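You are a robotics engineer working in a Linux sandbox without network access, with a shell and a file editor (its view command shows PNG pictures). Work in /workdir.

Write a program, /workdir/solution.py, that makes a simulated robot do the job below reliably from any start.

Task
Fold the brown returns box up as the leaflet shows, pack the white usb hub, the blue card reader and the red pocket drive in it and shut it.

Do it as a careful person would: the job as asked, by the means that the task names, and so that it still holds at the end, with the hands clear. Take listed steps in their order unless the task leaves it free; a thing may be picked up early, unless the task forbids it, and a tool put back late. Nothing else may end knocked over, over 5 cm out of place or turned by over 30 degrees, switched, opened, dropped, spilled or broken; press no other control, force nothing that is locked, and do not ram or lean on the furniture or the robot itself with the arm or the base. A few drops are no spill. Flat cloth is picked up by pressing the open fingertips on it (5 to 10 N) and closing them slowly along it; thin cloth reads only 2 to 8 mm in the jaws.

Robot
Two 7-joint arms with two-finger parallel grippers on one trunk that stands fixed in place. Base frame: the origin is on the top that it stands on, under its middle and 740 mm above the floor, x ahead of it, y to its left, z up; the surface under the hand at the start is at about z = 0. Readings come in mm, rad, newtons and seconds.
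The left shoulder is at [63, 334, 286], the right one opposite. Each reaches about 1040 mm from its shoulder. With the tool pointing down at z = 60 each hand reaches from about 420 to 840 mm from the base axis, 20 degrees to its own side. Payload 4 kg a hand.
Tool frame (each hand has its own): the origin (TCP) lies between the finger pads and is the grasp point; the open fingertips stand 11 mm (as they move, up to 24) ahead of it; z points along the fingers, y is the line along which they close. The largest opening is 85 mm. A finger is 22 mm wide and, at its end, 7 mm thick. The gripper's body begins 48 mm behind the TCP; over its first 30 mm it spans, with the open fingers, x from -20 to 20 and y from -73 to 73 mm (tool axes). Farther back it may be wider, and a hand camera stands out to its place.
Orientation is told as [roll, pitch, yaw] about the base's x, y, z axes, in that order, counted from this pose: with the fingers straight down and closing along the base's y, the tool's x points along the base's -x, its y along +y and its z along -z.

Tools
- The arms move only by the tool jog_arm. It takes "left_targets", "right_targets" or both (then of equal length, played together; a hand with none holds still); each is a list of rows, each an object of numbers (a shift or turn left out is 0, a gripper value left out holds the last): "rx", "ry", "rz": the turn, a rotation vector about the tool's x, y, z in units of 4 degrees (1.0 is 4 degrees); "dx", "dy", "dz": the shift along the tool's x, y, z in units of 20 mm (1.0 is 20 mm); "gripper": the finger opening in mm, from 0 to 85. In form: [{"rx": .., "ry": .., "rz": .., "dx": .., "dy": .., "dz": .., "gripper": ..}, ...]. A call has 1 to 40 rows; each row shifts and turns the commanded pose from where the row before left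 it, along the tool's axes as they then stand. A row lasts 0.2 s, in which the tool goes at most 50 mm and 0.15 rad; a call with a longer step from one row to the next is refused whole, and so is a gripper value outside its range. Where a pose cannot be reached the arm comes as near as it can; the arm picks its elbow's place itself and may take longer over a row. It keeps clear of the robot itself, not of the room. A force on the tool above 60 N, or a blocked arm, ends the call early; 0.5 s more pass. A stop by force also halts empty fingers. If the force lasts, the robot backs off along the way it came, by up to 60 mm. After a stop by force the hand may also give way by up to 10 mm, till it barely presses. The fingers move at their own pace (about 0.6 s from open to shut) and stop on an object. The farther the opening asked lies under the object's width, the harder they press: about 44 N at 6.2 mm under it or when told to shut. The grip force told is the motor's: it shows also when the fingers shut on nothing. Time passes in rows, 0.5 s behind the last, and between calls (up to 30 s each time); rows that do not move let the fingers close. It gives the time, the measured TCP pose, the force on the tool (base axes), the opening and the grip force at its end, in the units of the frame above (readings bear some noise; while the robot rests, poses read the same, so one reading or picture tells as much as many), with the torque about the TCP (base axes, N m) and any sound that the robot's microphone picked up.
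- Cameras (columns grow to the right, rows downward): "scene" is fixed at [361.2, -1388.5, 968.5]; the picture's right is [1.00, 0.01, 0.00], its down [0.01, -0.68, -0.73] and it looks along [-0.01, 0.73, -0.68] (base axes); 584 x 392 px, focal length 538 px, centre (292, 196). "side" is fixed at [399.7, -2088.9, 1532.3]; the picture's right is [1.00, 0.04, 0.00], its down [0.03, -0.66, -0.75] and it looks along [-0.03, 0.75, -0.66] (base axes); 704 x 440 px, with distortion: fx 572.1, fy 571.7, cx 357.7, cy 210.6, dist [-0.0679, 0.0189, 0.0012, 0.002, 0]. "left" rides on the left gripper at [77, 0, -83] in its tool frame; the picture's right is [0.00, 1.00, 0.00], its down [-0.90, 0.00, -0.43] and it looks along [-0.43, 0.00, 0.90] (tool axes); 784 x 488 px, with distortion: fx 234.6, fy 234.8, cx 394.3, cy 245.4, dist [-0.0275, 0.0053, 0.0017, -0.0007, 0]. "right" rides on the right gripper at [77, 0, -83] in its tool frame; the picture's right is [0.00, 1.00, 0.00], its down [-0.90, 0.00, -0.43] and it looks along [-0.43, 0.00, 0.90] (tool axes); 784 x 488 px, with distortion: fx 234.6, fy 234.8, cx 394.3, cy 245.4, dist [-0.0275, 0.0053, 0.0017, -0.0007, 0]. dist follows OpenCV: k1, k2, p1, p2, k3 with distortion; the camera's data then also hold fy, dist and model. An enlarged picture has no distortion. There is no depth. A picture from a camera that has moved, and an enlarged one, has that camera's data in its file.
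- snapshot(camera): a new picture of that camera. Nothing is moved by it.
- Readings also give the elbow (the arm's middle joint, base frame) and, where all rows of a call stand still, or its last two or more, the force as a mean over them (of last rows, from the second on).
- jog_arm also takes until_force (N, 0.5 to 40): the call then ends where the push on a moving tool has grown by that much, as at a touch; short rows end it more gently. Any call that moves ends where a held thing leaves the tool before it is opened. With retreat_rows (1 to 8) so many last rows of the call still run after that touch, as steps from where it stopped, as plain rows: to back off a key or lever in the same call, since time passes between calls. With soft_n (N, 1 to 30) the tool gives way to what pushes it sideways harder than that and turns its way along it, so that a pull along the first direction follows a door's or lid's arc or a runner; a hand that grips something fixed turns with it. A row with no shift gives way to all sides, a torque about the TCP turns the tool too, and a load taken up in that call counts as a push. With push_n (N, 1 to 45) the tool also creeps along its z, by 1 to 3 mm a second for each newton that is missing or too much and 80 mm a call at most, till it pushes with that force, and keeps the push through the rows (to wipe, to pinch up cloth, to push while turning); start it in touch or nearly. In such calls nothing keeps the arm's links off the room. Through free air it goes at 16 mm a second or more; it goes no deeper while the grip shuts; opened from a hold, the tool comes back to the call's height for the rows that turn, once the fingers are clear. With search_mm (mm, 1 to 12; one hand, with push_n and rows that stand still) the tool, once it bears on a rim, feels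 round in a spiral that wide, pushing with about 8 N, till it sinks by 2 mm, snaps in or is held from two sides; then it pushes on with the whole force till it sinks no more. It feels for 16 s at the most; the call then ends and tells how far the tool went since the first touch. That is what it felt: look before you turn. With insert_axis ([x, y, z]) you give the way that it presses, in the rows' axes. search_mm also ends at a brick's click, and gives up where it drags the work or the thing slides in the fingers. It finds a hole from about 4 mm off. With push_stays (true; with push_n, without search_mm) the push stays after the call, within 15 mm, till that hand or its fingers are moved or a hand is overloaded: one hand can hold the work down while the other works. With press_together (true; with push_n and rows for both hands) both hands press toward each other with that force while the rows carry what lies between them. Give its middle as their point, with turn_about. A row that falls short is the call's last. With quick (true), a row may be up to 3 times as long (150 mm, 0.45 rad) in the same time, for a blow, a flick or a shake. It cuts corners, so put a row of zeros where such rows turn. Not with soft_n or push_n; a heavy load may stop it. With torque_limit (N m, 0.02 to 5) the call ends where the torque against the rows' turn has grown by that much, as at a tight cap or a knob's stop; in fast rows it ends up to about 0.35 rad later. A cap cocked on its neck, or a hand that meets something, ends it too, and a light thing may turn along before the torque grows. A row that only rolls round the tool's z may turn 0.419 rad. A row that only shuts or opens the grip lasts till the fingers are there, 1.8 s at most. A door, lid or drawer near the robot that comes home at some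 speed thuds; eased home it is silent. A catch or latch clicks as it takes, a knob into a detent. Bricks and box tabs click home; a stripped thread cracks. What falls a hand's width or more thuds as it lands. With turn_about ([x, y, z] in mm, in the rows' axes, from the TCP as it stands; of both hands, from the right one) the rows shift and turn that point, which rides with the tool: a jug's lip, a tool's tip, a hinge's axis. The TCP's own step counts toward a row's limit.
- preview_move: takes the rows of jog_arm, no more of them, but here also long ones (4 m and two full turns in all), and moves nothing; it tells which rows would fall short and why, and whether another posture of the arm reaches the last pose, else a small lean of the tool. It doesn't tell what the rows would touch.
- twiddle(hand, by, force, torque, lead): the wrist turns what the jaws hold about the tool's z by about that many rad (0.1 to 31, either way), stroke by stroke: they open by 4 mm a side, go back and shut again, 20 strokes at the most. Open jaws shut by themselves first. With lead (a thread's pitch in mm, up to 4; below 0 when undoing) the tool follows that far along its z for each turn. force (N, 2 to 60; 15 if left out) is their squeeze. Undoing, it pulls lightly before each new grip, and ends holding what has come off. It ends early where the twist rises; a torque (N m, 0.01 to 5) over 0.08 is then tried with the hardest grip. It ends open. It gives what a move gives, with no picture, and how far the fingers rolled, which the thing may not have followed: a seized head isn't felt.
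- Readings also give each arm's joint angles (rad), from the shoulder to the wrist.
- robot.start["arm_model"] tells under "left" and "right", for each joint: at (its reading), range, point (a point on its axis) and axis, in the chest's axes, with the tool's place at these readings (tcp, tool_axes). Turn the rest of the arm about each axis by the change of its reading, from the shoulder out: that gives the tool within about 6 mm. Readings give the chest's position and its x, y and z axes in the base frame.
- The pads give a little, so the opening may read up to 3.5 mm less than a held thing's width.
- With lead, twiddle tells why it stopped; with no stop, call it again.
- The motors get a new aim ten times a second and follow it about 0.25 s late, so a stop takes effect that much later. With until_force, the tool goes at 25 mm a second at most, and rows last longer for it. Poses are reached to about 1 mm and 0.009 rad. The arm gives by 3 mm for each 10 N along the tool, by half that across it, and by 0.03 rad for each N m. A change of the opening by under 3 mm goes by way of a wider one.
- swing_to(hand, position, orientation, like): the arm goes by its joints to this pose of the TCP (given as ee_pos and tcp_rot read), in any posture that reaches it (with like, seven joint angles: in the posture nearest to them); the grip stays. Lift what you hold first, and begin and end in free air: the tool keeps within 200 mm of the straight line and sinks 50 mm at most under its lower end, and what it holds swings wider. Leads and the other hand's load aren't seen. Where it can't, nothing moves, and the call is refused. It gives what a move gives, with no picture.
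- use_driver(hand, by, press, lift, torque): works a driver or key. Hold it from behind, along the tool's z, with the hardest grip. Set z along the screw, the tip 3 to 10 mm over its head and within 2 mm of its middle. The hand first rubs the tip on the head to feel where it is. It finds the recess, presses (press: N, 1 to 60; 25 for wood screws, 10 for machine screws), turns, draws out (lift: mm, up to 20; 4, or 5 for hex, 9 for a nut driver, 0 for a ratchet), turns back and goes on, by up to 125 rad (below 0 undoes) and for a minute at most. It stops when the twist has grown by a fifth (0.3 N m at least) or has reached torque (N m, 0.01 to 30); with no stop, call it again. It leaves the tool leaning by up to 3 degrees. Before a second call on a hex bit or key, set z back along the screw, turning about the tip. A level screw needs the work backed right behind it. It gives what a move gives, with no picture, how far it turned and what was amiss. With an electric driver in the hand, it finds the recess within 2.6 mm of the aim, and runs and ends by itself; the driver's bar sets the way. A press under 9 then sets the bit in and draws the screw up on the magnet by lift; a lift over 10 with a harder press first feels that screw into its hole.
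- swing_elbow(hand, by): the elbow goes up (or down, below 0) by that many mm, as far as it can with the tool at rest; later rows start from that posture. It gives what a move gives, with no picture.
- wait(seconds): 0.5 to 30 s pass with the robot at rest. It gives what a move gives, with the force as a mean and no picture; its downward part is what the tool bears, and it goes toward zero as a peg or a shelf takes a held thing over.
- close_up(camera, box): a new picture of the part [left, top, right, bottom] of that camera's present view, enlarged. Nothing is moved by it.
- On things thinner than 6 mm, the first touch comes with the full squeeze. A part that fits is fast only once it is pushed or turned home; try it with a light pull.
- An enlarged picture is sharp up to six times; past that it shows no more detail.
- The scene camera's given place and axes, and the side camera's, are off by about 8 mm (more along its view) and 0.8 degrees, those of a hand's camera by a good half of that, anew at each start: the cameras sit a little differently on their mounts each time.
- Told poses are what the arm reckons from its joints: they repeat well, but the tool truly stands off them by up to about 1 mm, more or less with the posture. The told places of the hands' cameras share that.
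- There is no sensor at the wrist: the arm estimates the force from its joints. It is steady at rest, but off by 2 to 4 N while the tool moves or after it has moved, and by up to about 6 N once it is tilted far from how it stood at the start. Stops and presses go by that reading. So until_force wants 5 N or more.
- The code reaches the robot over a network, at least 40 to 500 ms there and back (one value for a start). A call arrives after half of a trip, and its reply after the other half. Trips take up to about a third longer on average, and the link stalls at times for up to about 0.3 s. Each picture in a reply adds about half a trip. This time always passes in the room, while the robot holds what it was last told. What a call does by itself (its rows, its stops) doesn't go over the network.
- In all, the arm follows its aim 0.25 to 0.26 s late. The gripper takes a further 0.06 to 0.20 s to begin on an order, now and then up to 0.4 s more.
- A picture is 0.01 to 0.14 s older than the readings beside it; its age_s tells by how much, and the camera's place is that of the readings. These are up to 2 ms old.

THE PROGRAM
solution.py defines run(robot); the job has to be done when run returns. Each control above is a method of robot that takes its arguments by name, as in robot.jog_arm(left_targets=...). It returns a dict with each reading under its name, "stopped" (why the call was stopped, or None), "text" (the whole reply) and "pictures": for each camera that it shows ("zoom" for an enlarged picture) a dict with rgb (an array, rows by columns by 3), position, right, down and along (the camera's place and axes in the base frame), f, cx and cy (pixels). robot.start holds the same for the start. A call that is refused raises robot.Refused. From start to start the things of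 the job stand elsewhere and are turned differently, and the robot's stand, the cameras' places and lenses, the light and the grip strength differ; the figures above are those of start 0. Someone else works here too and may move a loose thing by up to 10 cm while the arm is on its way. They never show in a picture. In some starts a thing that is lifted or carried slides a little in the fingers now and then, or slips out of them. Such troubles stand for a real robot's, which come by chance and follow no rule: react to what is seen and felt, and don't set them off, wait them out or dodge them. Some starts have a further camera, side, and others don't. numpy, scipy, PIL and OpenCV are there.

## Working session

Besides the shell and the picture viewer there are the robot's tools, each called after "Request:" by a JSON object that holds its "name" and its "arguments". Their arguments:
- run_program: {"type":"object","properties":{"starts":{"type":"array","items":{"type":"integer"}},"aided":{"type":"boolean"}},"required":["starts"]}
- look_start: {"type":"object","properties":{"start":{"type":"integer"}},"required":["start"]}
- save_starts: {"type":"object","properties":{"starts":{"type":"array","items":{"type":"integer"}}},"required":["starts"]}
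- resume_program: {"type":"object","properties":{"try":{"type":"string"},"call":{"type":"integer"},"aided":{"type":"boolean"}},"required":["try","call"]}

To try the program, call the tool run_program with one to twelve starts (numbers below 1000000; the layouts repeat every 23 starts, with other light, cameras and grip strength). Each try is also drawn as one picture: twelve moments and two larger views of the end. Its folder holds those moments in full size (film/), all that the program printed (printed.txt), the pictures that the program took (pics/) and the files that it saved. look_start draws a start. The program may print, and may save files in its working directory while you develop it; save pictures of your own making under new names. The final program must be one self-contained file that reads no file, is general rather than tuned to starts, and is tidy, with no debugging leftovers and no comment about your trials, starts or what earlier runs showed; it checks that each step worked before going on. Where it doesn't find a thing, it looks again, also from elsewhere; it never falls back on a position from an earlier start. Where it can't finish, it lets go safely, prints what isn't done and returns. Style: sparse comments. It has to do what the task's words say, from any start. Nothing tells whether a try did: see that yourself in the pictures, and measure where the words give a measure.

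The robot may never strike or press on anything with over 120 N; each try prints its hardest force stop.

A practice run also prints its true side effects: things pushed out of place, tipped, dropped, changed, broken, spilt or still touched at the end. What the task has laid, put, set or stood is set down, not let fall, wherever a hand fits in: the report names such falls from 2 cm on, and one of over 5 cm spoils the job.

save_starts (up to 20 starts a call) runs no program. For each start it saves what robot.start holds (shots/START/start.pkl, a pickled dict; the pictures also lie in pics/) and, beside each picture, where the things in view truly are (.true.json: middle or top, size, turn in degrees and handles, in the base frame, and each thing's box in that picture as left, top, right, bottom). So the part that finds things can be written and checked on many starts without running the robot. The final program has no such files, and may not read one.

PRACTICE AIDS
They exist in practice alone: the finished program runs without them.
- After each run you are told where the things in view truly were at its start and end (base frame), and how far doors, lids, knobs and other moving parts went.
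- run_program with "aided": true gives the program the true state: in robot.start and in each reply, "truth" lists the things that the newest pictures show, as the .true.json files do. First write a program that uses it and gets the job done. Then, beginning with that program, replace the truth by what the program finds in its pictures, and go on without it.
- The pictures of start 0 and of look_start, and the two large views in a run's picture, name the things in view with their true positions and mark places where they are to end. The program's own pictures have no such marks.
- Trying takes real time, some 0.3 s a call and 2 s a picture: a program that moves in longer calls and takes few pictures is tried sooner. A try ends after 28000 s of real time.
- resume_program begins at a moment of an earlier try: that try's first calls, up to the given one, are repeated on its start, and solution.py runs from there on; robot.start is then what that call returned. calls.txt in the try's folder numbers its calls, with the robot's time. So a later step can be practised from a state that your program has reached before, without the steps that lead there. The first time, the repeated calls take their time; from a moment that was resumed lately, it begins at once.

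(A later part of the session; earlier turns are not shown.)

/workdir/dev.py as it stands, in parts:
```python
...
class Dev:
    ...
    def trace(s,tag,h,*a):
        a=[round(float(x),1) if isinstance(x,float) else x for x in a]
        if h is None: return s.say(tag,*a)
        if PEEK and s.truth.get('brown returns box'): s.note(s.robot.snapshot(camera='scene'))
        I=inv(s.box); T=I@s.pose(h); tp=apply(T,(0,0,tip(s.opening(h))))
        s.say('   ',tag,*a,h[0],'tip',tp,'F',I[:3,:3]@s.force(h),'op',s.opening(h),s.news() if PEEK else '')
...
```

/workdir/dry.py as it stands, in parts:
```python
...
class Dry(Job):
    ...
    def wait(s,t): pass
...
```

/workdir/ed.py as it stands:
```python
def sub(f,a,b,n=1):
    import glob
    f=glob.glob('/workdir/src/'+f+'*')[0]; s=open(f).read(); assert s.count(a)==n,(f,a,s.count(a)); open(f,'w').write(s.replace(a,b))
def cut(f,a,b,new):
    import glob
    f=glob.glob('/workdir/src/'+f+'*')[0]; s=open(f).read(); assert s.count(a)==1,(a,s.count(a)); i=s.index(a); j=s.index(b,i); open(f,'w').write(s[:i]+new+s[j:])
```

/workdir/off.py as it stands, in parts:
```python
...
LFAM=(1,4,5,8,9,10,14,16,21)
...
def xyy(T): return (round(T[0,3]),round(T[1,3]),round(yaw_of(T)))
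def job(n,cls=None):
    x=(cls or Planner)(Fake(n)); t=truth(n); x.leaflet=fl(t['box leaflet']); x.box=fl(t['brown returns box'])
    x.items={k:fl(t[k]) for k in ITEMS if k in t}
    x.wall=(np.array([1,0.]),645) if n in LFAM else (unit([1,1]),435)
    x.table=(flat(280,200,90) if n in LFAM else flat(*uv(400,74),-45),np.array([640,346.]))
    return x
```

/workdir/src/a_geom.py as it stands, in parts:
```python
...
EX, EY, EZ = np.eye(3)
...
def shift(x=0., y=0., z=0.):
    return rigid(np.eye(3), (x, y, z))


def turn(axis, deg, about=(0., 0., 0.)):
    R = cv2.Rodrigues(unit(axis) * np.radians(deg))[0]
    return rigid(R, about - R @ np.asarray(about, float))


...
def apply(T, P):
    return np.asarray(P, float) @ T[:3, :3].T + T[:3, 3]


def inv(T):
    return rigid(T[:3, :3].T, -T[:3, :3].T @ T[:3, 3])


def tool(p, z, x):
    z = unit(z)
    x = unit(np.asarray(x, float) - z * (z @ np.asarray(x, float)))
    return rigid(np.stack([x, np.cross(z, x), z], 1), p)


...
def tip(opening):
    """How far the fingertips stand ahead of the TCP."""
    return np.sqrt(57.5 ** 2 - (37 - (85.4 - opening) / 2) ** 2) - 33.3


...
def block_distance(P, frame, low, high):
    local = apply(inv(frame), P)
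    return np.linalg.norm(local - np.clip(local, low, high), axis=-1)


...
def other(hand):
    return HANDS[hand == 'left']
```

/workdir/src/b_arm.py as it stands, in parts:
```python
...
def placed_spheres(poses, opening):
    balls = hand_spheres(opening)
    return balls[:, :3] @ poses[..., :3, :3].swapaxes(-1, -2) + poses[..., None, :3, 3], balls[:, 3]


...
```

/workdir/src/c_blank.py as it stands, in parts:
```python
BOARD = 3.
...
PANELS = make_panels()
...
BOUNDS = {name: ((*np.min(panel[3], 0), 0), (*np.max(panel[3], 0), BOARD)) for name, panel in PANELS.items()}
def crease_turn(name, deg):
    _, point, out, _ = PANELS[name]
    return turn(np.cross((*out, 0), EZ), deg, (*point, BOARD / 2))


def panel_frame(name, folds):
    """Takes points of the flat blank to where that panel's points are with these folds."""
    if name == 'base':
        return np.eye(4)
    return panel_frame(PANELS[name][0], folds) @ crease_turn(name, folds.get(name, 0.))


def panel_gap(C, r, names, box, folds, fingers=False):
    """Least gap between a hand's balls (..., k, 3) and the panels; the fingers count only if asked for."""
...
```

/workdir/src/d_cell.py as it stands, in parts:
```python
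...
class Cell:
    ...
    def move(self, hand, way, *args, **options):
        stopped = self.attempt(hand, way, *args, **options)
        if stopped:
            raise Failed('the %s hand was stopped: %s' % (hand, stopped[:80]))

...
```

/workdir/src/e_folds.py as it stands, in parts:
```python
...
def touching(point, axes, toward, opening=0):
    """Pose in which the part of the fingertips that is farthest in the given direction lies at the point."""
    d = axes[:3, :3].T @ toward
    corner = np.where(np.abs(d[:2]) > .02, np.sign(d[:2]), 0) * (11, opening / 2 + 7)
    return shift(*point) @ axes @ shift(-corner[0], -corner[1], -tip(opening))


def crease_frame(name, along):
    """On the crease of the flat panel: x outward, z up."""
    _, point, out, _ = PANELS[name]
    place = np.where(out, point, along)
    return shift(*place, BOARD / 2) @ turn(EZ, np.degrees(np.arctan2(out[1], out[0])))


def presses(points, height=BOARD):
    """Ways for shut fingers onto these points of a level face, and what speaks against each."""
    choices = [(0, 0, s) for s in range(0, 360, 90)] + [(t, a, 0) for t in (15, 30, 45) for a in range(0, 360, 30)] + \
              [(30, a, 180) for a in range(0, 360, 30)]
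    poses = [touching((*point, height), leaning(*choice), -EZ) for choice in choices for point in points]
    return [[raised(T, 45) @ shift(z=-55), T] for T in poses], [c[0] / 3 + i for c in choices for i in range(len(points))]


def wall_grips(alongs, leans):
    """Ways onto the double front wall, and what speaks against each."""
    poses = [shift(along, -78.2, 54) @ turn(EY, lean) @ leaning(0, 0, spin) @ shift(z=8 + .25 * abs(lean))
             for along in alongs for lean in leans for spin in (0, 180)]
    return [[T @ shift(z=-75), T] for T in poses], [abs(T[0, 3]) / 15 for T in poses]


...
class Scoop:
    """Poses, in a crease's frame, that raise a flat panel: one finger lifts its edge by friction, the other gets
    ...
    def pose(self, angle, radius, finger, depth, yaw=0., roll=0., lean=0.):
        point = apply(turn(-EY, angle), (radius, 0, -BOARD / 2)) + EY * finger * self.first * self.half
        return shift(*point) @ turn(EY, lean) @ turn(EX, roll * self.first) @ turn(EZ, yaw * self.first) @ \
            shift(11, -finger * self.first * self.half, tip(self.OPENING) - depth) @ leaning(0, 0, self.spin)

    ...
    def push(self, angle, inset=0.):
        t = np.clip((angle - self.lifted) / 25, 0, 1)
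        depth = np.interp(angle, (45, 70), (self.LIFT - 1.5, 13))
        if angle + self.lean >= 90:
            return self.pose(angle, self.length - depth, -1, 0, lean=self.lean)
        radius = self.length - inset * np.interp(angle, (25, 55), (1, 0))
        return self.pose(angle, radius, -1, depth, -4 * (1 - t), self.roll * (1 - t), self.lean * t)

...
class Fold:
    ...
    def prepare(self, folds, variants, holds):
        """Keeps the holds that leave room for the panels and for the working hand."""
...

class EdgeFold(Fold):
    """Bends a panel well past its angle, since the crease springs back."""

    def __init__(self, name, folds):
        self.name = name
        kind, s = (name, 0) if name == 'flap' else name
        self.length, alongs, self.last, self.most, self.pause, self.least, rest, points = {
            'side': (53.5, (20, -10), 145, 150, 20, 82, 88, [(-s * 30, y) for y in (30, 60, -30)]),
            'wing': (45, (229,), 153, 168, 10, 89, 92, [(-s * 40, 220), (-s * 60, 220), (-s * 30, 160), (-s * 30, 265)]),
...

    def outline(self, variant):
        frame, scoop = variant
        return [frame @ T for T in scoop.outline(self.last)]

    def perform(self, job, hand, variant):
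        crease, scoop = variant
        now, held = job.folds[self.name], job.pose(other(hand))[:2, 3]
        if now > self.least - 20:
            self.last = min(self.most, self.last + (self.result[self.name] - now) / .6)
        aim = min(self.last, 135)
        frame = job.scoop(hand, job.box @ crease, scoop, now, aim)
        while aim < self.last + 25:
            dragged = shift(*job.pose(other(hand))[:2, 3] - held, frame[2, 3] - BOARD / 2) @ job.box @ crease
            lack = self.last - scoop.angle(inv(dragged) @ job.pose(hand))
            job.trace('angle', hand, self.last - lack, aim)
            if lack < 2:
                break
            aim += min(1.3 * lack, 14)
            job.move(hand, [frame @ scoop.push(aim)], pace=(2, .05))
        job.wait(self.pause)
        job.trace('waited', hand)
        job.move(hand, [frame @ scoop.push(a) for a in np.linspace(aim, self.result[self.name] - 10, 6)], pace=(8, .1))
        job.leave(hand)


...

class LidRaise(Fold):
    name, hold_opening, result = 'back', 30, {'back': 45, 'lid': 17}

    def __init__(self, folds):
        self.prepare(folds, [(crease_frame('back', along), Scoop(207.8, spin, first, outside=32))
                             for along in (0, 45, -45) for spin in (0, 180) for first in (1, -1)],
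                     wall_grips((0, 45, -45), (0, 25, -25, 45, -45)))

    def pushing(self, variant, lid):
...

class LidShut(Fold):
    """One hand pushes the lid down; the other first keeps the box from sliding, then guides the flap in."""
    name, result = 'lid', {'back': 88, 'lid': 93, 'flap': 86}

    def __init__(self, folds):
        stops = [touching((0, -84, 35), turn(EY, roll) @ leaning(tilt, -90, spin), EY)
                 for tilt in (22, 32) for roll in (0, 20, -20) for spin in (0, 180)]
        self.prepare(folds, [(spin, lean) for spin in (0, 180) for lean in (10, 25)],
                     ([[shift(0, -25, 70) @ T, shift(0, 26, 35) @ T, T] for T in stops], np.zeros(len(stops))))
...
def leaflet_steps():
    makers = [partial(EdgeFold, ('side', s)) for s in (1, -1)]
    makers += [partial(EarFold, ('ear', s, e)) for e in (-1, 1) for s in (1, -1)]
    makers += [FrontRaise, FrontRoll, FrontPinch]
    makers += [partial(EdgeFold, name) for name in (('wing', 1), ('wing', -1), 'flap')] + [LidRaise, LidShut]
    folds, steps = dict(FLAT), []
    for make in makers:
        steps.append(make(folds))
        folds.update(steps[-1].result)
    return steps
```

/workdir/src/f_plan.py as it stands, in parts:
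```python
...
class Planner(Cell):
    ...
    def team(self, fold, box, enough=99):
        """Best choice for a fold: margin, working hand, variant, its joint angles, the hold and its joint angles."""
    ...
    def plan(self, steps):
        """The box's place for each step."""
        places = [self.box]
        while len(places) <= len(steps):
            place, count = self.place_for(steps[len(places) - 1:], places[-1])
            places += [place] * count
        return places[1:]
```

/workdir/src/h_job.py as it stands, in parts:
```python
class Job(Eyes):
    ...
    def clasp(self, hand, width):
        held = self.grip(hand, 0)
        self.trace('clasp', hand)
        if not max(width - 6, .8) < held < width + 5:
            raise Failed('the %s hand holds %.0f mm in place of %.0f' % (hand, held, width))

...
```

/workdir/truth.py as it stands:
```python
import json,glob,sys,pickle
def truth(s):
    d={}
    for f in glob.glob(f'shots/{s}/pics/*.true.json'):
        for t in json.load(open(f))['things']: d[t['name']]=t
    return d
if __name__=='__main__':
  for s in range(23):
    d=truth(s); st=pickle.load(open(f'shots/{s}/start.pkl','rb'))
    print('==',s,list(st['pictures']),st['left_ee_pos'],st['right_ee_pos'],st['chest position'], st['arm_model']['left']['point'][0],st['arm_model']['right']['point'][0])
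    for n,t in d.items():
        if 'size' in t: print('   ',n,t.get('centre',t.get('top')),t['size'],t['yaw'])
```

View /workdir/runs/070_start304/film.png

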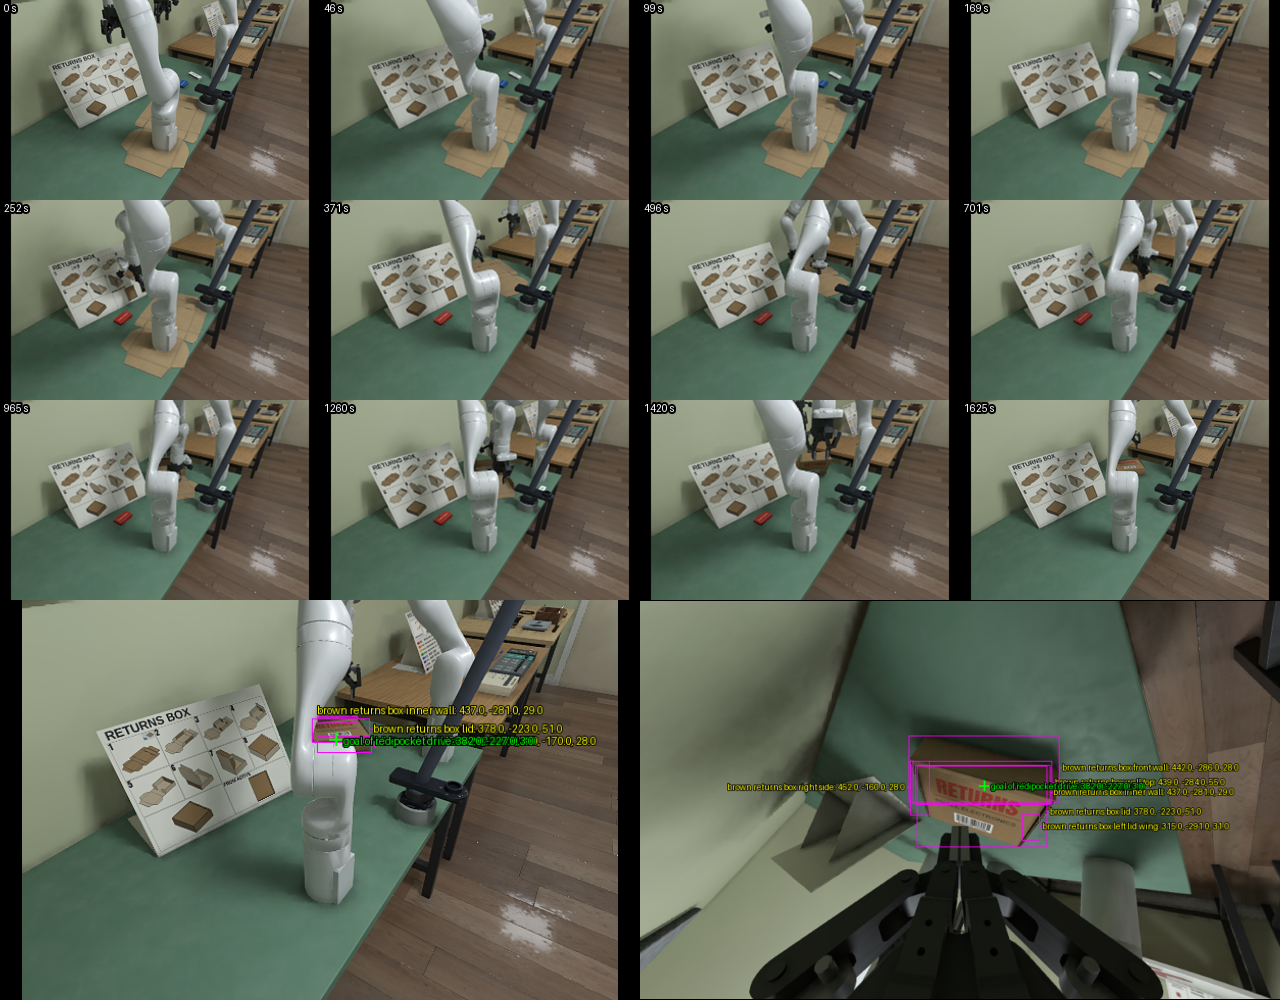

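```bash
cd /workdir; cp solution.py bak/solution_070.py; ls runs/070_start304 runs/070_start304/film; ls runs/070_start304/pics | grep png | tail -12; cat mont.py; tail -5 runs/070_start304/calls.txt; for s in 300 302 305 306 307 310 303; do echo == $s; cat runs/070_start$s/printed.txt; done
```

```text
runs/070_start304:
calls.txt
film
film.png
pics
printed.txt
solution.py

runs/070_start304/film:
00_0s.png
01_46s.png
02_99s.png
03_169s.png
04_252s.png
05_371s.png
06_496s.png
07_701s.png
08_965s.png
09_1260s.png
10_1420s.png
11_1625s.png
577_right.png
585_right.png
590_right.png
595_left.png
602_left.png
607_left.png
610_left.png
616_right.png
617_left.png
619_left.png
636_left.png
638_left.png
import sys
from PIL import Image, ImageDraw
def mont(out,files,cols=2,size=None):
    ims=[Image.open(f).convert('RGB') for f in files]
    w,h=size or (max(i.size[0] for i in ims),max(i.size[1] for i in ims))
    rows=(len(ims)+cols-1)//cols
    W=Image.new('RGB',(w*cols,h*rows))
    for k,(i,f) in enumerate(zip(ims,files)):
        s=min(w/i.size[0],h/i.size[1])
        if size: i=i.resize((int(i.size[0]*s),int(i.size[1]*s)),Image.LANCZOS)
        ImageDraw.Draw(i).text((3,3),f.split('/')[-1],fill=(255,255,0))
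        W.paste(i,(w*(k%cols),h*(k//cols)))
    W.save(out)
if __name__=='__main__':
    a=sys.argv
    size=None
    if 'x' in a[3] and a[3][0].isdigit() and '.' not in a[3]:
        size=tuple(map(int,a[3].split('x'))); files=a[4:]
    else: files=a[3:]
    mont(a[1],files,int(a[2]),size)
582 1616.6 s swing_to
583 1618.0 s jog_arm
584 1618.3 s snapshot
585 1624.7 s swing_to
586 1625.0 s snapshot
== 300
Trouble: no free way for the left hand
Trouble: the right hand holds 0 mm in place of 32
The box is folded, packed and shut.
== 302
Trouble: the right hand holds 0 mm in place of 50
The box is folded, packed and shut.
== 305
Trouble: the right hand holds 0 mm in place of 32
The box is folded, packed and shut.
== 306
Trouble: the right hand holds 0 mm in place of 50
The box is folded, packed and shut.
== 307
Trouble: the right hand was stopped: out of reach
The box is folded, packed and shut.
== 310
Trouble: the right hand was stopped: stopped in row 1 (right hand): the held thing left the tool; the commanded pose 
Trouble: the right hand was stopped: stopped in row 16 (right hand): the held thing left the tool; the commanded pose
The box is folded, packed and shut.
== 303
Trouble: no free way for the right hand
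The box is folded, packed and shut.
```

```bash
cd /workdir; P=runs/070_start304/pics; python3 mont.py v/a.png 2 $P/607_left.png $P/610_left.png $P/616_right.png $P/619_left.png $P/636_left.png $P/638_left.png
```

```text
(no output)
```

View /workdir/v/a.png

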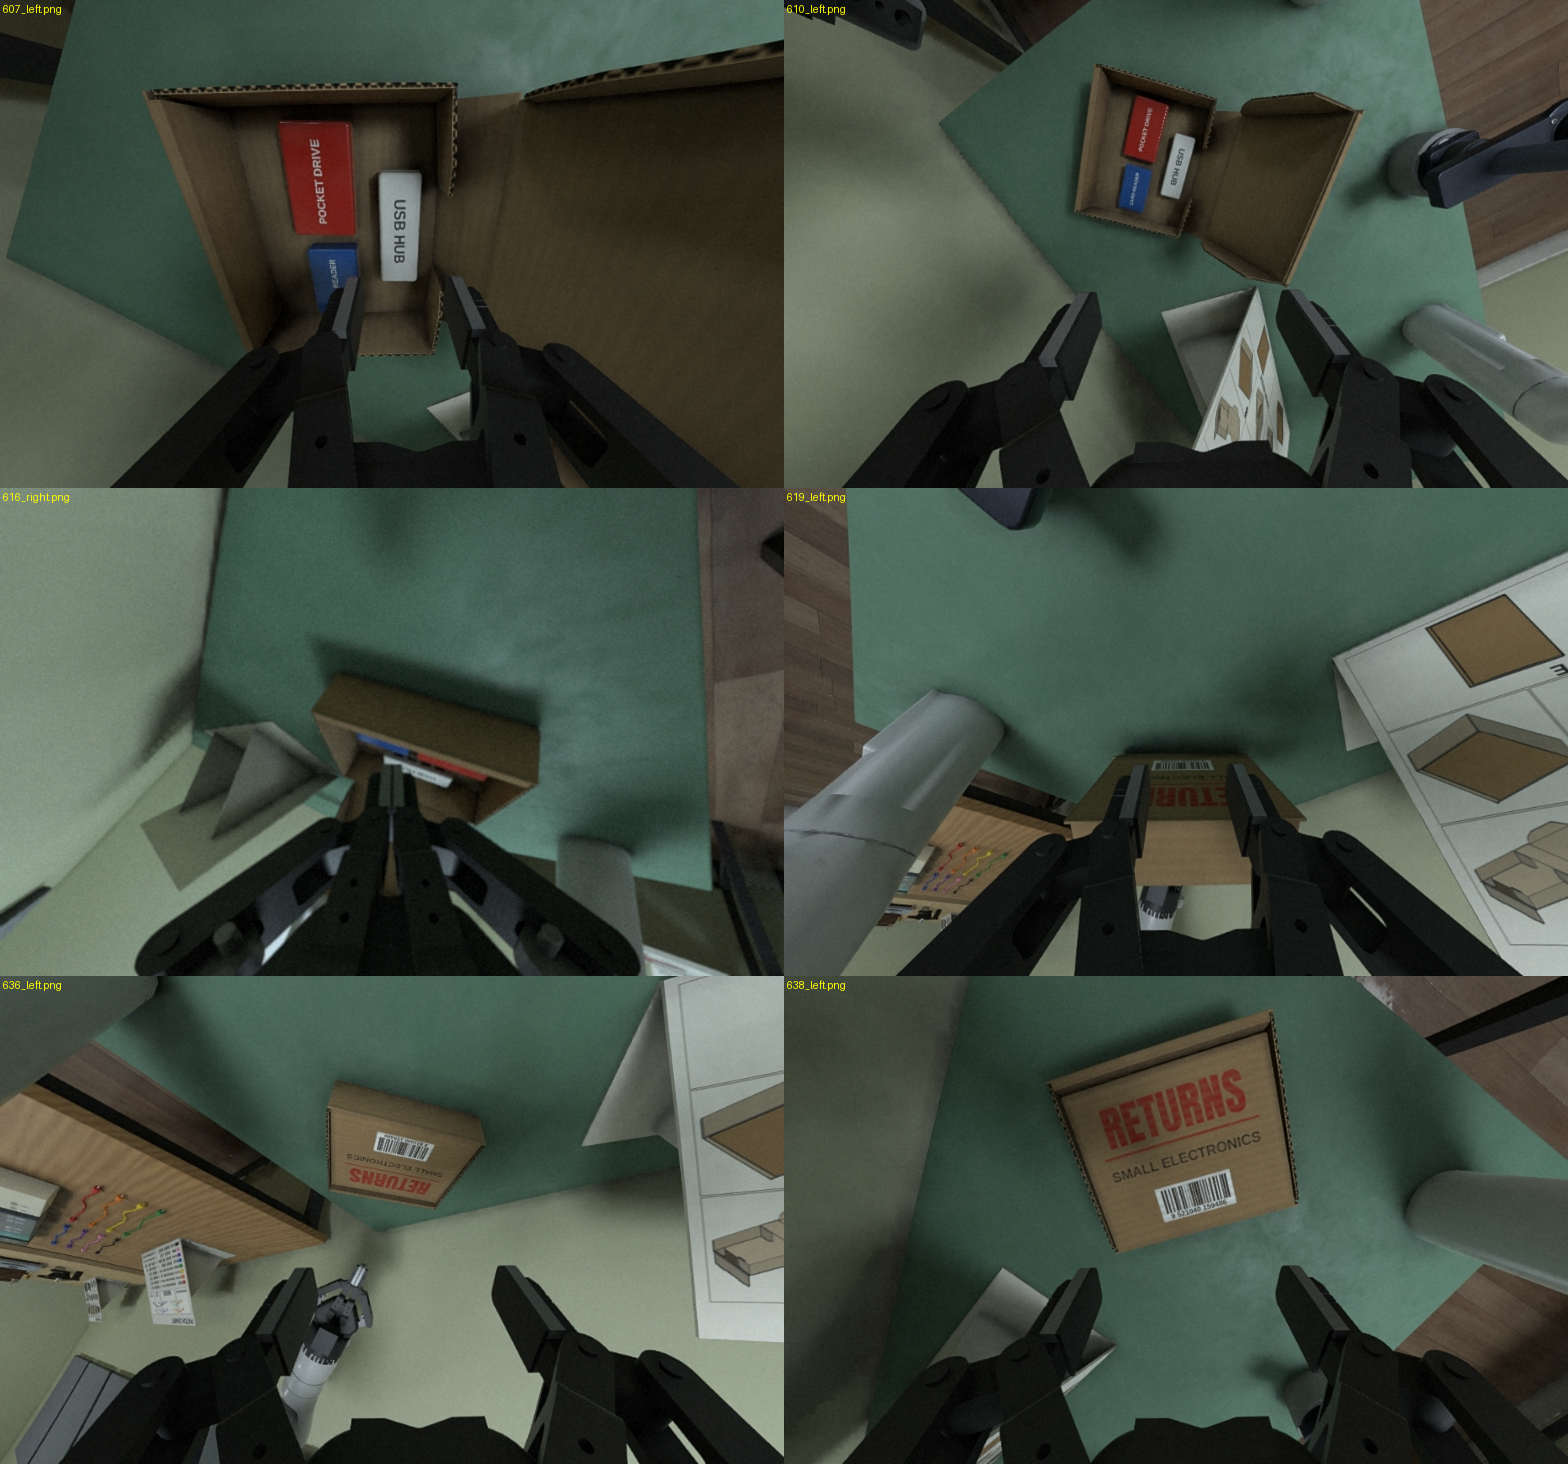

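```bash
cd /workdir; ls v | head -50; ls runs | head -20
```

```text
a.png
b.png
m.png
o_056.png
o_060_start12.png
scenes0.png
scenes1.png
003_start2
004_start20
005_start20
006_start20
007_start22
008_start22
009_start22
010_start22
011_start22
012_start22
013_start22
014_start22
015_start22
016_start22
017_start22
018_start22
019_start22
020_start22
021_start20
022_start22
```

```bash
cd /workdir; ls runs/003_start2/pics runs/004_start20/pics 2>/dev/null | grep zoom | head; ls runs/00*/pics/*zoom*.png runs/01*/pics/*zoom*.png 2>/dev/null | head; ls pics | head; ls runs/003_start2
```

```text
001_zoom.json
001_zoom.png
002_zoom.json
002_zoom.png
003_zoom.json
003_zoom.png
004_zoom.json
004_zoom.png
005_zoom.json
005_zoom.png
runs/003_start2/pics/001_zoom.png
runs/003_start2/pics/002_zoom.png
runs/003_start2/pics/003_zoom.png
runs/003_start2/pics/004_zoom.png
runs/003_start2/pics/005_zoom.png
runs/003_start2/pics/006_zoom.png
runs/004_start20/pics/006_zoom.png
runs/005_start20/pics/017_zoom.png
runs/006_start20/pics/003_zoom.png
runs/006_start20/pics/005_zoom.png
calls.txt
film
film.png
pics
printed.txt
solution.py
```

```bash
cd /workdir; python3 mont.py v/a.png 3 520x400 runs/003_start2/pics/00[1-6]_zoom.png
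```

```text
(no output)
```

View /workdir/v/a.png

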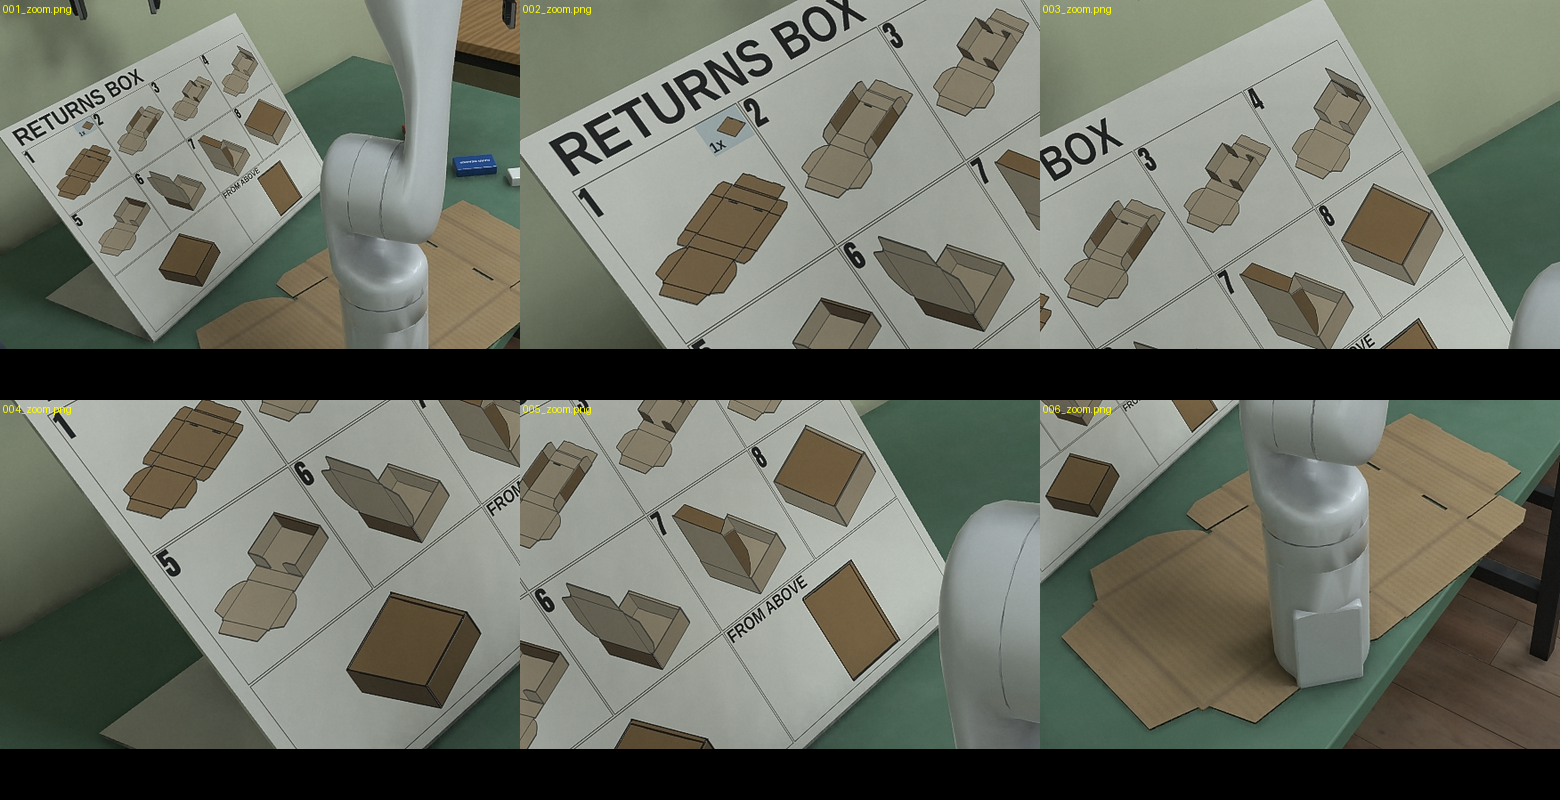

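```bash
cd /workdir
cat off.py; sed -n 40,80p dry.py; nproc; ls runs/068_start244 | head -30 | tr '\n' ' '; grep -h "== step 9\|== step 12" runs/068_*/printed.txt | head -30
```

```text
import glob,pickle,time,sys
exec(''.join(open(f).read() for f in sorted(glob.glob('/workdir/src/*.py'))))
np.set_printoptions(precision=1,suppress=True,linewidth=200)
from truth import truth
class Fake:
    def __init__(s,n): s.start=pickle.load(open(f'/workdir/shots/{n}/start.pkl','rb'))
LFAM=(1,4,5,8,9,10,14,16,21)
def uv(u,v): return (u+v)/2**.5,(v-u)/2**.5
def fl(t): return flat(*t['centre'][:2],t['yaw'])
def xyy(T): return (round(T[0,3]),round(T[1,3]),round(yaw_of(T)))
def job(n,cls=None):
    x=(cls or Planner)(Fake(n)); t=truth(n); x.leaflet=fl(t['box leaflet']); x.box=fl(t['brown returns box'])
    x.items={k:fl(t[k]) for k in ITEMS if k in t}
    x.wall=(np.array([1,0.]),645) if n in LFAM else (unit([1,1]),435)
    x.table=(flat(280,200,90) if n in LFAM else flat(*uv(400,74),-45),np.array([640,346.]))
    return x
            a=s.joints(hand); g=lambda q:'room %.0f mutual %.0f free %.0f'%(s.room_gap(hand,*s.arms[hand].spheres(q,s.opening(hand))),s.mutual(hand,q,s.opening(hand)),s.free_space(hand,q[None])[0])
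            print('     X',hand,alone,[f.name for f in traceback.extract_stack()[-5:-1]],'from',s.pose(hand)[:3,3],a,g(a),'to',T[:3,3],q,g(q),'other',s.pose(other(hand))[:3,3],s.joints(other(hand)),flush=True)
            pickle.dump((hand,T,q,dict(s.__dict__)),open('/tmp/stuck_%d_%d.pkl'%(n,s.swings),'wb')); raise
import os
for n in map(int,sys.argv[1:]):
    steps=leaflet_steps(); x=job(n,Dry); x.swings=0; t=time.time(); print('START',n,flush=True)
    try:
        for h in HANDS: x.rise(h)
        x.calibrate((1,1,1))
        f=f'/tmp/dplan{n}.pkl'
        if not os.path.exists(f): pickle.dump(x.plan(steps),open(f,'wb'))
        P=pickle.load(open(f,'rb')); print('  plan',*[(k,xyy(p)) for k,(p,q) in enumerate(zip(P,[None]+P)) if p is not q],flush=True); t=time.time()
        x.work(steps,P); print('  OK',n,x.swings,'%.0fs'%(time.time()-t),flush=True)
    except Exception as e: print('  FAILED',n,repr(e)); traceback.print_exc(file=sys.stdout) if not isinstance(e,Failed) else 0
2
calls.txt film film.png pics printed.txt shots.pkl solution.py state_171.pkl state_209.pkl state_231.pkl state_253.pkl state_275.pkl state_29.pkl state_297.pkl state_322.pkl state_352.pkl state_379.pkl state_417.pkl state_443.pkl state_467.pkl state_492.pkl #379 t1157 r2135 == step 9 wing+ place (261 330 -30.4)
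#467 t1421 r2395 == step 12 back place (261 330 -30.4)
#359 t931 r2055 == step 9 wing+ place (345 -225 37.3)
#446 t1130 r2258 == step 12 back place (345 -225 37.3)
#326 t937 r1952 == step 9 wing+ place (439 -494 52.9)
#417 t1172 r2185 == step 12 back place (268 -333 -157.1)
#360 t1030 r2055 == step 9 wing+ place (236 422 7.5)
#453 t1293 r2321 == step 12 back place (236 422 7.5)
#337 t900 r1975 == step 9 wing+ place (463 -464 52.6)
#427 t1128 r2201 == step 12 back place (245 -403 0.1)
#410 t1265 r2301 == step 9 wing+ place (360 -234 52.5)
#594 t1820 r2801 == step 12 back place (321 -317 7.5)
#351 t906 r2034 == step 9 wing+ place (295 -123 22.4)
#377 t968 r2104 == step 9 wing+ place (295 -123 22.4)
#469 t1182 r2323 == step 12 back place (340 -287 7.4)
#359 t1056 r2137 == step 9 wing+ place (295 -135 22.8)
#460 t1307 r2386 == step 12 back place (388 -297 15.3)
#362 t1057 r2049 == step 9 wing+ place (251 405 0.3)
#454 t1314 r2299 == step 12 back place (251 405 0.3)
#398 t1054 r2124 == step 9 wing+ place (346 -224 37.1)
#506 t1297 r2360 == step 12 back place (346 -224 37.1)
#359 t1026 r2025 == step 9 wing+ place (290 -102 22.5)
#446 t1257 r2248 == step 12 back place (347 -47 180.0)
```

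```bash
cd /workdir; cat > /tmp/e.py <<'EOF'
from ed import *
cut('e','class EdgeFold(Fold):','    def outline(self, variant):','''class SideFold(Fold):
    """Bends a side well past its angle, since the crease springs back."""
    last, most, least = 145, 150, 82

    def __init__(self, name, folds):
        s = name[1]
        self.name, self.result = name, {name: 88, ('ear', s, -1): -20, ('ear', s, 1): -20}
        self.prepare(folds, [(crease_frame(name, along), Scoop(53.5, spin, first))
                             for along in (20, -10) for spin in (0, 180) for first in (1, -1)],
                     presses([(-s * 30, y) for y in (30, 60, -30)]))

''')
sub('e',"job.wait(self.pause)","job.wait(20)")
cut('e','class LidRaise(Fold):','class LidShut(Fold):','''class GrippedFold(Fold):
    """A step for which the box is held between the fingers."""
    hold_opening, thickness = 30, 9.5

    def clear_of(self, holds, folds):
        ways, costs = map(np.array, holds)
        clear = panel_gap(*placed_spheres(ways[:, -1], self.thickness), ('lid', 'flap'), np.eye(4), folds) > 20
        return ways[clear], costs[clear]

    def take_hold(self, job, hand, way):
        job.move(hand, way, pace=(20, .1))
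        job.clasp(hand, self.thickness)

    def let_go(self, job, hand):
        job.grip(hand, self.hold_opening)
        job.move(hand, [job.aim[hand] @ shift(z=-85)])


class LidRaise(GrippedFold):
    """Gets a finger under the flap's edge and takes the lid and the back wall up by it."""
    name, last, result = 'back', 120, {'back': 44, 'lid': 13, 'flap': 18}

    def __init__(self, folds):
        self.prepare(folds, [(crease_frame('flap', along), Scoop(43.8, spin, first))
                             for along in (0, 40, -40) for spin in (0, 180) for first in (1, -1)],
                     self.clear_of(wall_grips((0, 45, -45), (0, 25, -25, 45, -45)), self.bent(self.last)))

    def bent(self, total):
        lid = np.interp(total, (0, 76, 120), (0, 22, 30))
        return {'back': total - lid, 'lid': lid, 'flap': np.interp(total, (30, 60), (45, 25))}

    def raising(self, variant, total):
        (frame, scoop), folds = variant, self.bent(total)
        return shift(*apply(panel_frame('lid', folds), frame[:3, 3]) - frame[:3, 3]) @ frame @ scoop.push(total + folds['flap'])

    def outline(self, variant):
        frame, scoop = variant
        way = [frame @ T for T in scoop.outline(45)[:4]] + [self.raising(variant, a) for a in (40, 80, self.last)]
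        return way + [shift(0, 45, 50) @ self.raising(variant, 48)]

    def perform(self, job, hand, variant):
        crease, scoop = variant
        job.scoop(hand, job.box @ crease, scoop, 0, 45)
        job.trace('scooped', hand)
        way = [job.box @ self.raising(variant, a) for a in range(3, self.last + 1, 3)]
        job.move(hand, way[:15], pace=(10, .05))
        job.trace('half', hand)
        job.move(hand, way[15:], pace=(10, .05))
        job.trace('up', hand)
        job.wait(10)
        job.move(hand, way[:14:-2] + [job.box @ shift(0, 45, z) @ self.raising(variant, 48) for z in (0, 50)], pace=(20, .1))

    def done(self, job):
        return job.folds['back'] + job.folds['lid'] > 48


class WingFold(GrippedFold):
    """One hand clamps the raised lid across its flap; the other pushes the wing round."""
    opening, hold_opening, thickness, last, most, least = 0, 55, BOARD, 153, 168, 89

    def __init__(self, name, folds):
        self.name, self.result, s = name, {name: 92, 'flap': 12}, name[1]
        self.point = np.array([s * 126, 248, 0])
        clamps = [panel_frame('lid', folds) @ turn(EZ, s * slant, (-s * aside, 285, 0)) @
                  tool((-s * aside, 275 + tip(BOARD), BOARD / 2), -EY, spin * EX)
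                  for aside in (0, 30) for slant in (0, 20) for spin in (1, -1)]
        self.prepare(folds, list(product((20, 38, 55), (1, -1))),
                     ([[T @ shift(z=-90), T] for T in clamps], [abs(T[0, 3]) / 15 for T in clamps]))

    def pushing(self, variant, angle):
        """In the lid's frame. The hand turns along so far that one corner of its fingertips bears throughout."""
        (slant, spin), s, wing = variant, self.name[1], crease_turn(self.name, angle)
        axes = turn(-s * EY, .5 * angle - 8) @ turn(EZ, s * slant) @ tool((0, 0, 0), -s * EX, spin * EZ)
        return touching(apply(wing, self.point), axes, wing[:3, 2])

    def way(self, variant, angles):
        way = [shift(z=-22) @ self.pushing(variant, 0)] + [self.pushing(variant, a) for a in angles]
        return [way[0] @ shift(z=-60)] + way + [way[-1] @ shift(z=-70)]

    def outline(self, variant):
        return panel_frame('lid', self.folds) @ self.way(variant, (50, 100, self.last, 80))

    def take_hold(self, job, hand, way):
        lid = job.box @ panel_frame('lid', job.folds)
        way = lid @ inv(job.box @ panel_frame('lid', self.folds)) @ way
        self.in_hand = inv(way[-1]) @ lid
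        super().take_hold(job, hand, way)

    def perform(self, job, hand, variant):
        s, now, lid = self.name[1], job.folds[self.name], job.pose(other(hand)) @ self.in_hand
        if now > self.least - 20:
            self.last = min(self.most, self.last + (self.result[self.name] - now) / .6)
        aim = self.last - 8
        job.move(hand, lid @ self.way(variant, ())[:2])
        job.move(hand, [lid @ self.pushing(variant, a) for a in np.linspace(0, aim, 30)], pace=(6, .06))
        corner = apply(inv(self.pushing(variant, 90)) @ crease_turn(self.name, 90), self.point)
        while aim < self.last + 25:
            x, _, z = apply(inv(job.pose(other(hand)) @ self.in_hand) @ job.pose(hand), corner) - (s * 92, 0, BOARD / 2)
            lack = self.last - np.degrees(np.arctan2(z, s * x) + BOARD / 2 / np.hypot(x, z)) % 360
            job.trace('angle', hand, self.last - lack, aim)
            if lack < 2:
                break
            aim += min(1.3 * lack, 14)
            job.move(hand, [lid @ self.pushing(variant, aim)], pace=(2, .05))
        job.wait(10)
        job.trace('waited', hand)
        job.move(hand, lid @ self.way(variant, np.linspace(aim, 80, 6))[2:], pace=(10, .1))


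class FlapFold(GrippedFold):
    """Grips the flap and turns it; it is left short of a right angle, so that it bears on the front wall inside."""
    name, opening, last, least, result = 'flap', 50, 120, 58, {'flap': 66}

    def __init__(self, folds):
        self.prepare(folds, [(slant, spin) for slant in (0, 25, -25, 45, -45, 60, -60) for spin in (1, -1)],
                     wall_grips((0, 45, -45), (0, 25, -25, 45, -45)))

    def way(self, variant, folds, angles):
        """The lid's crease is bent a little on the way, so that nothing pulls on the box."""
        slant, spin = variant
        grip = shift(slant / 2.5, 311) @ turn(EZ, slant) @ tool((0, tip(BOARD) - abs(slant) / 8, BOARD / 2), -EY, spin * EX)
        bends = np.minimum(np.arange(len(angles)) * 8 / len(angles), 1)
        return [panel_frame('flap', {'back': folds['back'] - 8 * t, 'lid': folds['lid'] + 8 * t, 'flap': a}) @ grip
                for a, t in zip(angles, bends)]

    def outline(self, variant):
        way = self.way(variant, self.folds, (self.folds['flap'], 50, 85, self.last, 65))
        return [way[0] @ shift(z=-70)] + way + [way[-1] @ shift(z=-70)]

    def perform(self, job, hand, variant):
        now = job.folds['flap']
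        if now > self.least - 20:
            self.last = min(135, self.last + (self.result['flap'] - now) / .6)
        way = job.box @ self.way(variant, job.folds, [*np.linspace(now, self.last, 22), *np.linspace(self.last, 65, 10)])
        job.move(hand, [way[0] @ shift(z=-45), way[0]], pace=(15, .1))
        job.clasp(hand, BOARD)
        job.move(hand, way[1:22], pace=(15, .1))
        job.trace('bent', hand)
        job.wait(2)
        job.move(hand, way[23:], pace=(15, .1))
        job.grip(hand, 40)
        job.move(hand, [way[-1] @ shift(z=-70)])


''')
sub('e',"partial(EdgeFold, ('side', s))","partial(SideFold, ('side', s))")
sub('e',"""    makers += [FrontRaise, FrontRoll, FrontPinch]
    makers += [partial(EdgeFold, name) for name in (('wing', 1), ('wing', -1), 'flap')] + [LidRaise, LidShut]
""","""    makers += [FrontRaise, FrontRoll, FrontPinch, LidRaise]
    makers += [partial(WingFold, ('wing', s)) for s in (1, -1)] + [FlapFold, LidShut]
""")
EOF
PYTHONPATH=. python3 /tmp/e.py; cat > t5.py <<'EOF'
from off import *
S=leaflet_steps()
for f in S[9:13]:
    print(f.name,len(f.holds),'pairs',f.pairs.max(1))
f=S[10]
for v in f.variants:
    g=[]
    for a in (0,40,90,120,140,153,165):
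        fo={**f.folds,f.name:a}; C,r=placed_spheres(panel_frame('lid',fo)@f.pushing(v,a),0)
        g.append(min((block_distance(C[r>13],panel_frame(n,{**fo,'flap':0}),*BOUNDS[n])-r[r>13]).min() for n in PANELS))
    print(v,np.array(g),'start',min((block_distance(placed_spheres(f.outline(v)[1],0)[0],panel_frame(n,f.folds),*BOUNDS[n])-r).min() for n in PANELS))
f=S[12]
for v in f.variants:
    g=[]; A=(12,50,90,120,135)
    for a,T in zip(A,f.way(v,f.folds,A)):
        t=a>12; fo={**f.folds,'back':44-8*t,'lid':13+8*t,'flap':a}; C,r=placed_spheres(T,3)
        g.append(min((block_distance(C,panel_frame(n,fo),*BOUNDS[n])-r).min() for n in PANELS if n!='flap'))
    print(v,np.array(g))
EOF
python3 t5.py
```

```text
back 8 pairs [32.7 32.7 32.7 32.7 32.7 32.7 32.7 32.7 32.7 32.7 32.7 32.7]
('wing', 1) 8 pairs [26. 26. 26. 26. 26. 26.]
('wing', -1) 8 pairs [23.9 23.9 23.9 23.9 23.9 23.9]
flap 28 pairs [-5.4 -5.4 27.3 32.7 32.7 27.3 43.4 44.2 44.2 43.4 44.2 44.2 44.2 44.2]
(20, 1) [ 9.  11.8 16.3 18.4 18.4 17.8 16.9] start 22.740768151848584
(20, -1) [ 9.  11.8 16.3 18.4 18.4 17.8 16.9] start 22.740768151848584
(38, 1) [ 2.6  5.7 10.3 11.5 11.1 10.4  9.4] start 21.03068151076777
(38, -1) [ 2.6  5.7 10.3 11.5 11.1 10.4  9.4] start 21.03068151076777
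(55, 1) [-4.1 -0.4  2.7  2.6  1.8  0.8 -0.1] start 17.0594572374074
(55, -1) [-4.1 -0.4  2.7  2.6  1.8  0.8 -0.1] start 17.0594572374074
(0, 1) [24.1 23.3 22.7 15.1 -2.4]
(0, -1) [24.1 23.3 22.7 15.1 -2.4]
(25, 1) [20.1 19.3 18.6 11.6  5.3]
(25, -1) [20.1 19.3 18.6 11.6  5.3]
(-25, 1) [20.1 19.3 18.6 11.6  5.3]
(-25, -1) [20.1 19.3 18.6 11.6  5.3]
(45, 1) [ 16.4  15.6   5.3  -5.2 -16. ]
(45, -1) [16.4 15.6 10.2  8.4 -3.8]
(-45, 1) [16.4 15.6 10.2  8.4 -3.8]
(-45, -1) [ 16.4  15.6   5.3  -5.2 -16. ]
(60, 1) [ 14.    6.1 -17.  -18.4 -26.4]
(60, -1) [  3.6   3.3  -1.  -12.8 -26.4]
(-60, 1) [  3.6   3.3  -1.  -12.8 -26.4]
(-60, -1) [ 14.    6.1 -17.  -18.4 -26.4]
```

```bash
cd /workdir; cat > /tmp/e.py <<'EOF'
from ed import *
sub('e',"list(product((20, 38, 55), (1, -1)))","list(product((20, 35, 50), (1, -1)))")
sub('e',"turn(-s * EY, .5 * angle - 8) @","turn(-s * EY, max(.5 * angle - 8, angle - 85)) @")
sub('e',"[(slant, spin) for slant in (0, 25, -25, 45, -45, 60, -60) for spin in (1, -1)]","[*product((0, 25, -25), (1, -1)), (45, -1), (-45, 1)]")
EOF
PYTHONPATH=. python3 /tmp/e.py; cat > t6.py <<'EOF'
from off import *
S=leaflet_steps()
for n in map(int,sys.argv[1:]):
    x=job(n); t=time.time()
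    try:
        P=x.plan(S); pickle.dump(P,open(f'/tmp/dplan{n}.pkl','wb'))
        print(n,'L' if n in LFAM else 'R','%.0fs'%(time.time()-t),*[(k,xyy(p)) for k,(p,q) in enumerate(zip(P,[None]+P)) if p is not q],'|',
              *['%d%s'%(b[0],b[1][0]) for b in (x.team(f,p) for f,p in zip(S[9:],P[9:]))],flush=True)
    except Failed as e: print(n,e,flush=True)
EOF
export OMP_NUM_THREADS=1 OPENBLAS_NUM_THREADS=1; (timeout 500 python3 t6.py 0 2 3 > /tmp/o1 2>&1 & timeout 500 python3 t6.py 1 4 5 > /tmp/o2 2>&1; wait); cat /tmp/o1 /tmp/o2
```

```text
0 R 187s (0, (424, -523, 38)) (9, (337, -442, -142)) (10, (130, -144, -83)) (11, (492, -568, 53)) (12, (386, -424, 112)) (13, (339, -387, 172)) | 32r 14r 23r 28r 21r
2 R 127s (0, (444, -503, 45)) (9, (343, -409, -150)) (10, (447, -483, 83)) (11, (485, -456, 68)) (12, (391, -419, 90)) (13, (393, -384, 53)) | 27r 15l 23r 25r 33l
3 R 113s (0, (444, -503, 45)) (9, (402, -348, 45)) (10, (532, -419, 90)) (12, (347, -381, 150)) | 31l 21l 18r 28r 19r
1 L 98s (0, (378, 592, 135)) (9, (294, 514, 75)) (10, (424, 567, 128)) (11, (226, 182, 150)) (13, (288, 89, -172)) | 31l 25l 23r 14r 23r
4 L 73s (0, (394, -206, 75)) (6, (333, -218, 37)) (11, (404, -189, 7)) (13, (364, -249, 7)) | 15r 19l 22r 20l 24l
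5 L 82s (0, (391, -233, 68)) (6, (338, -132, 45)) (11, (496, -290, 0)) (13, (356, -310, 0)) | 18r 25l 14r 25l 23l
```

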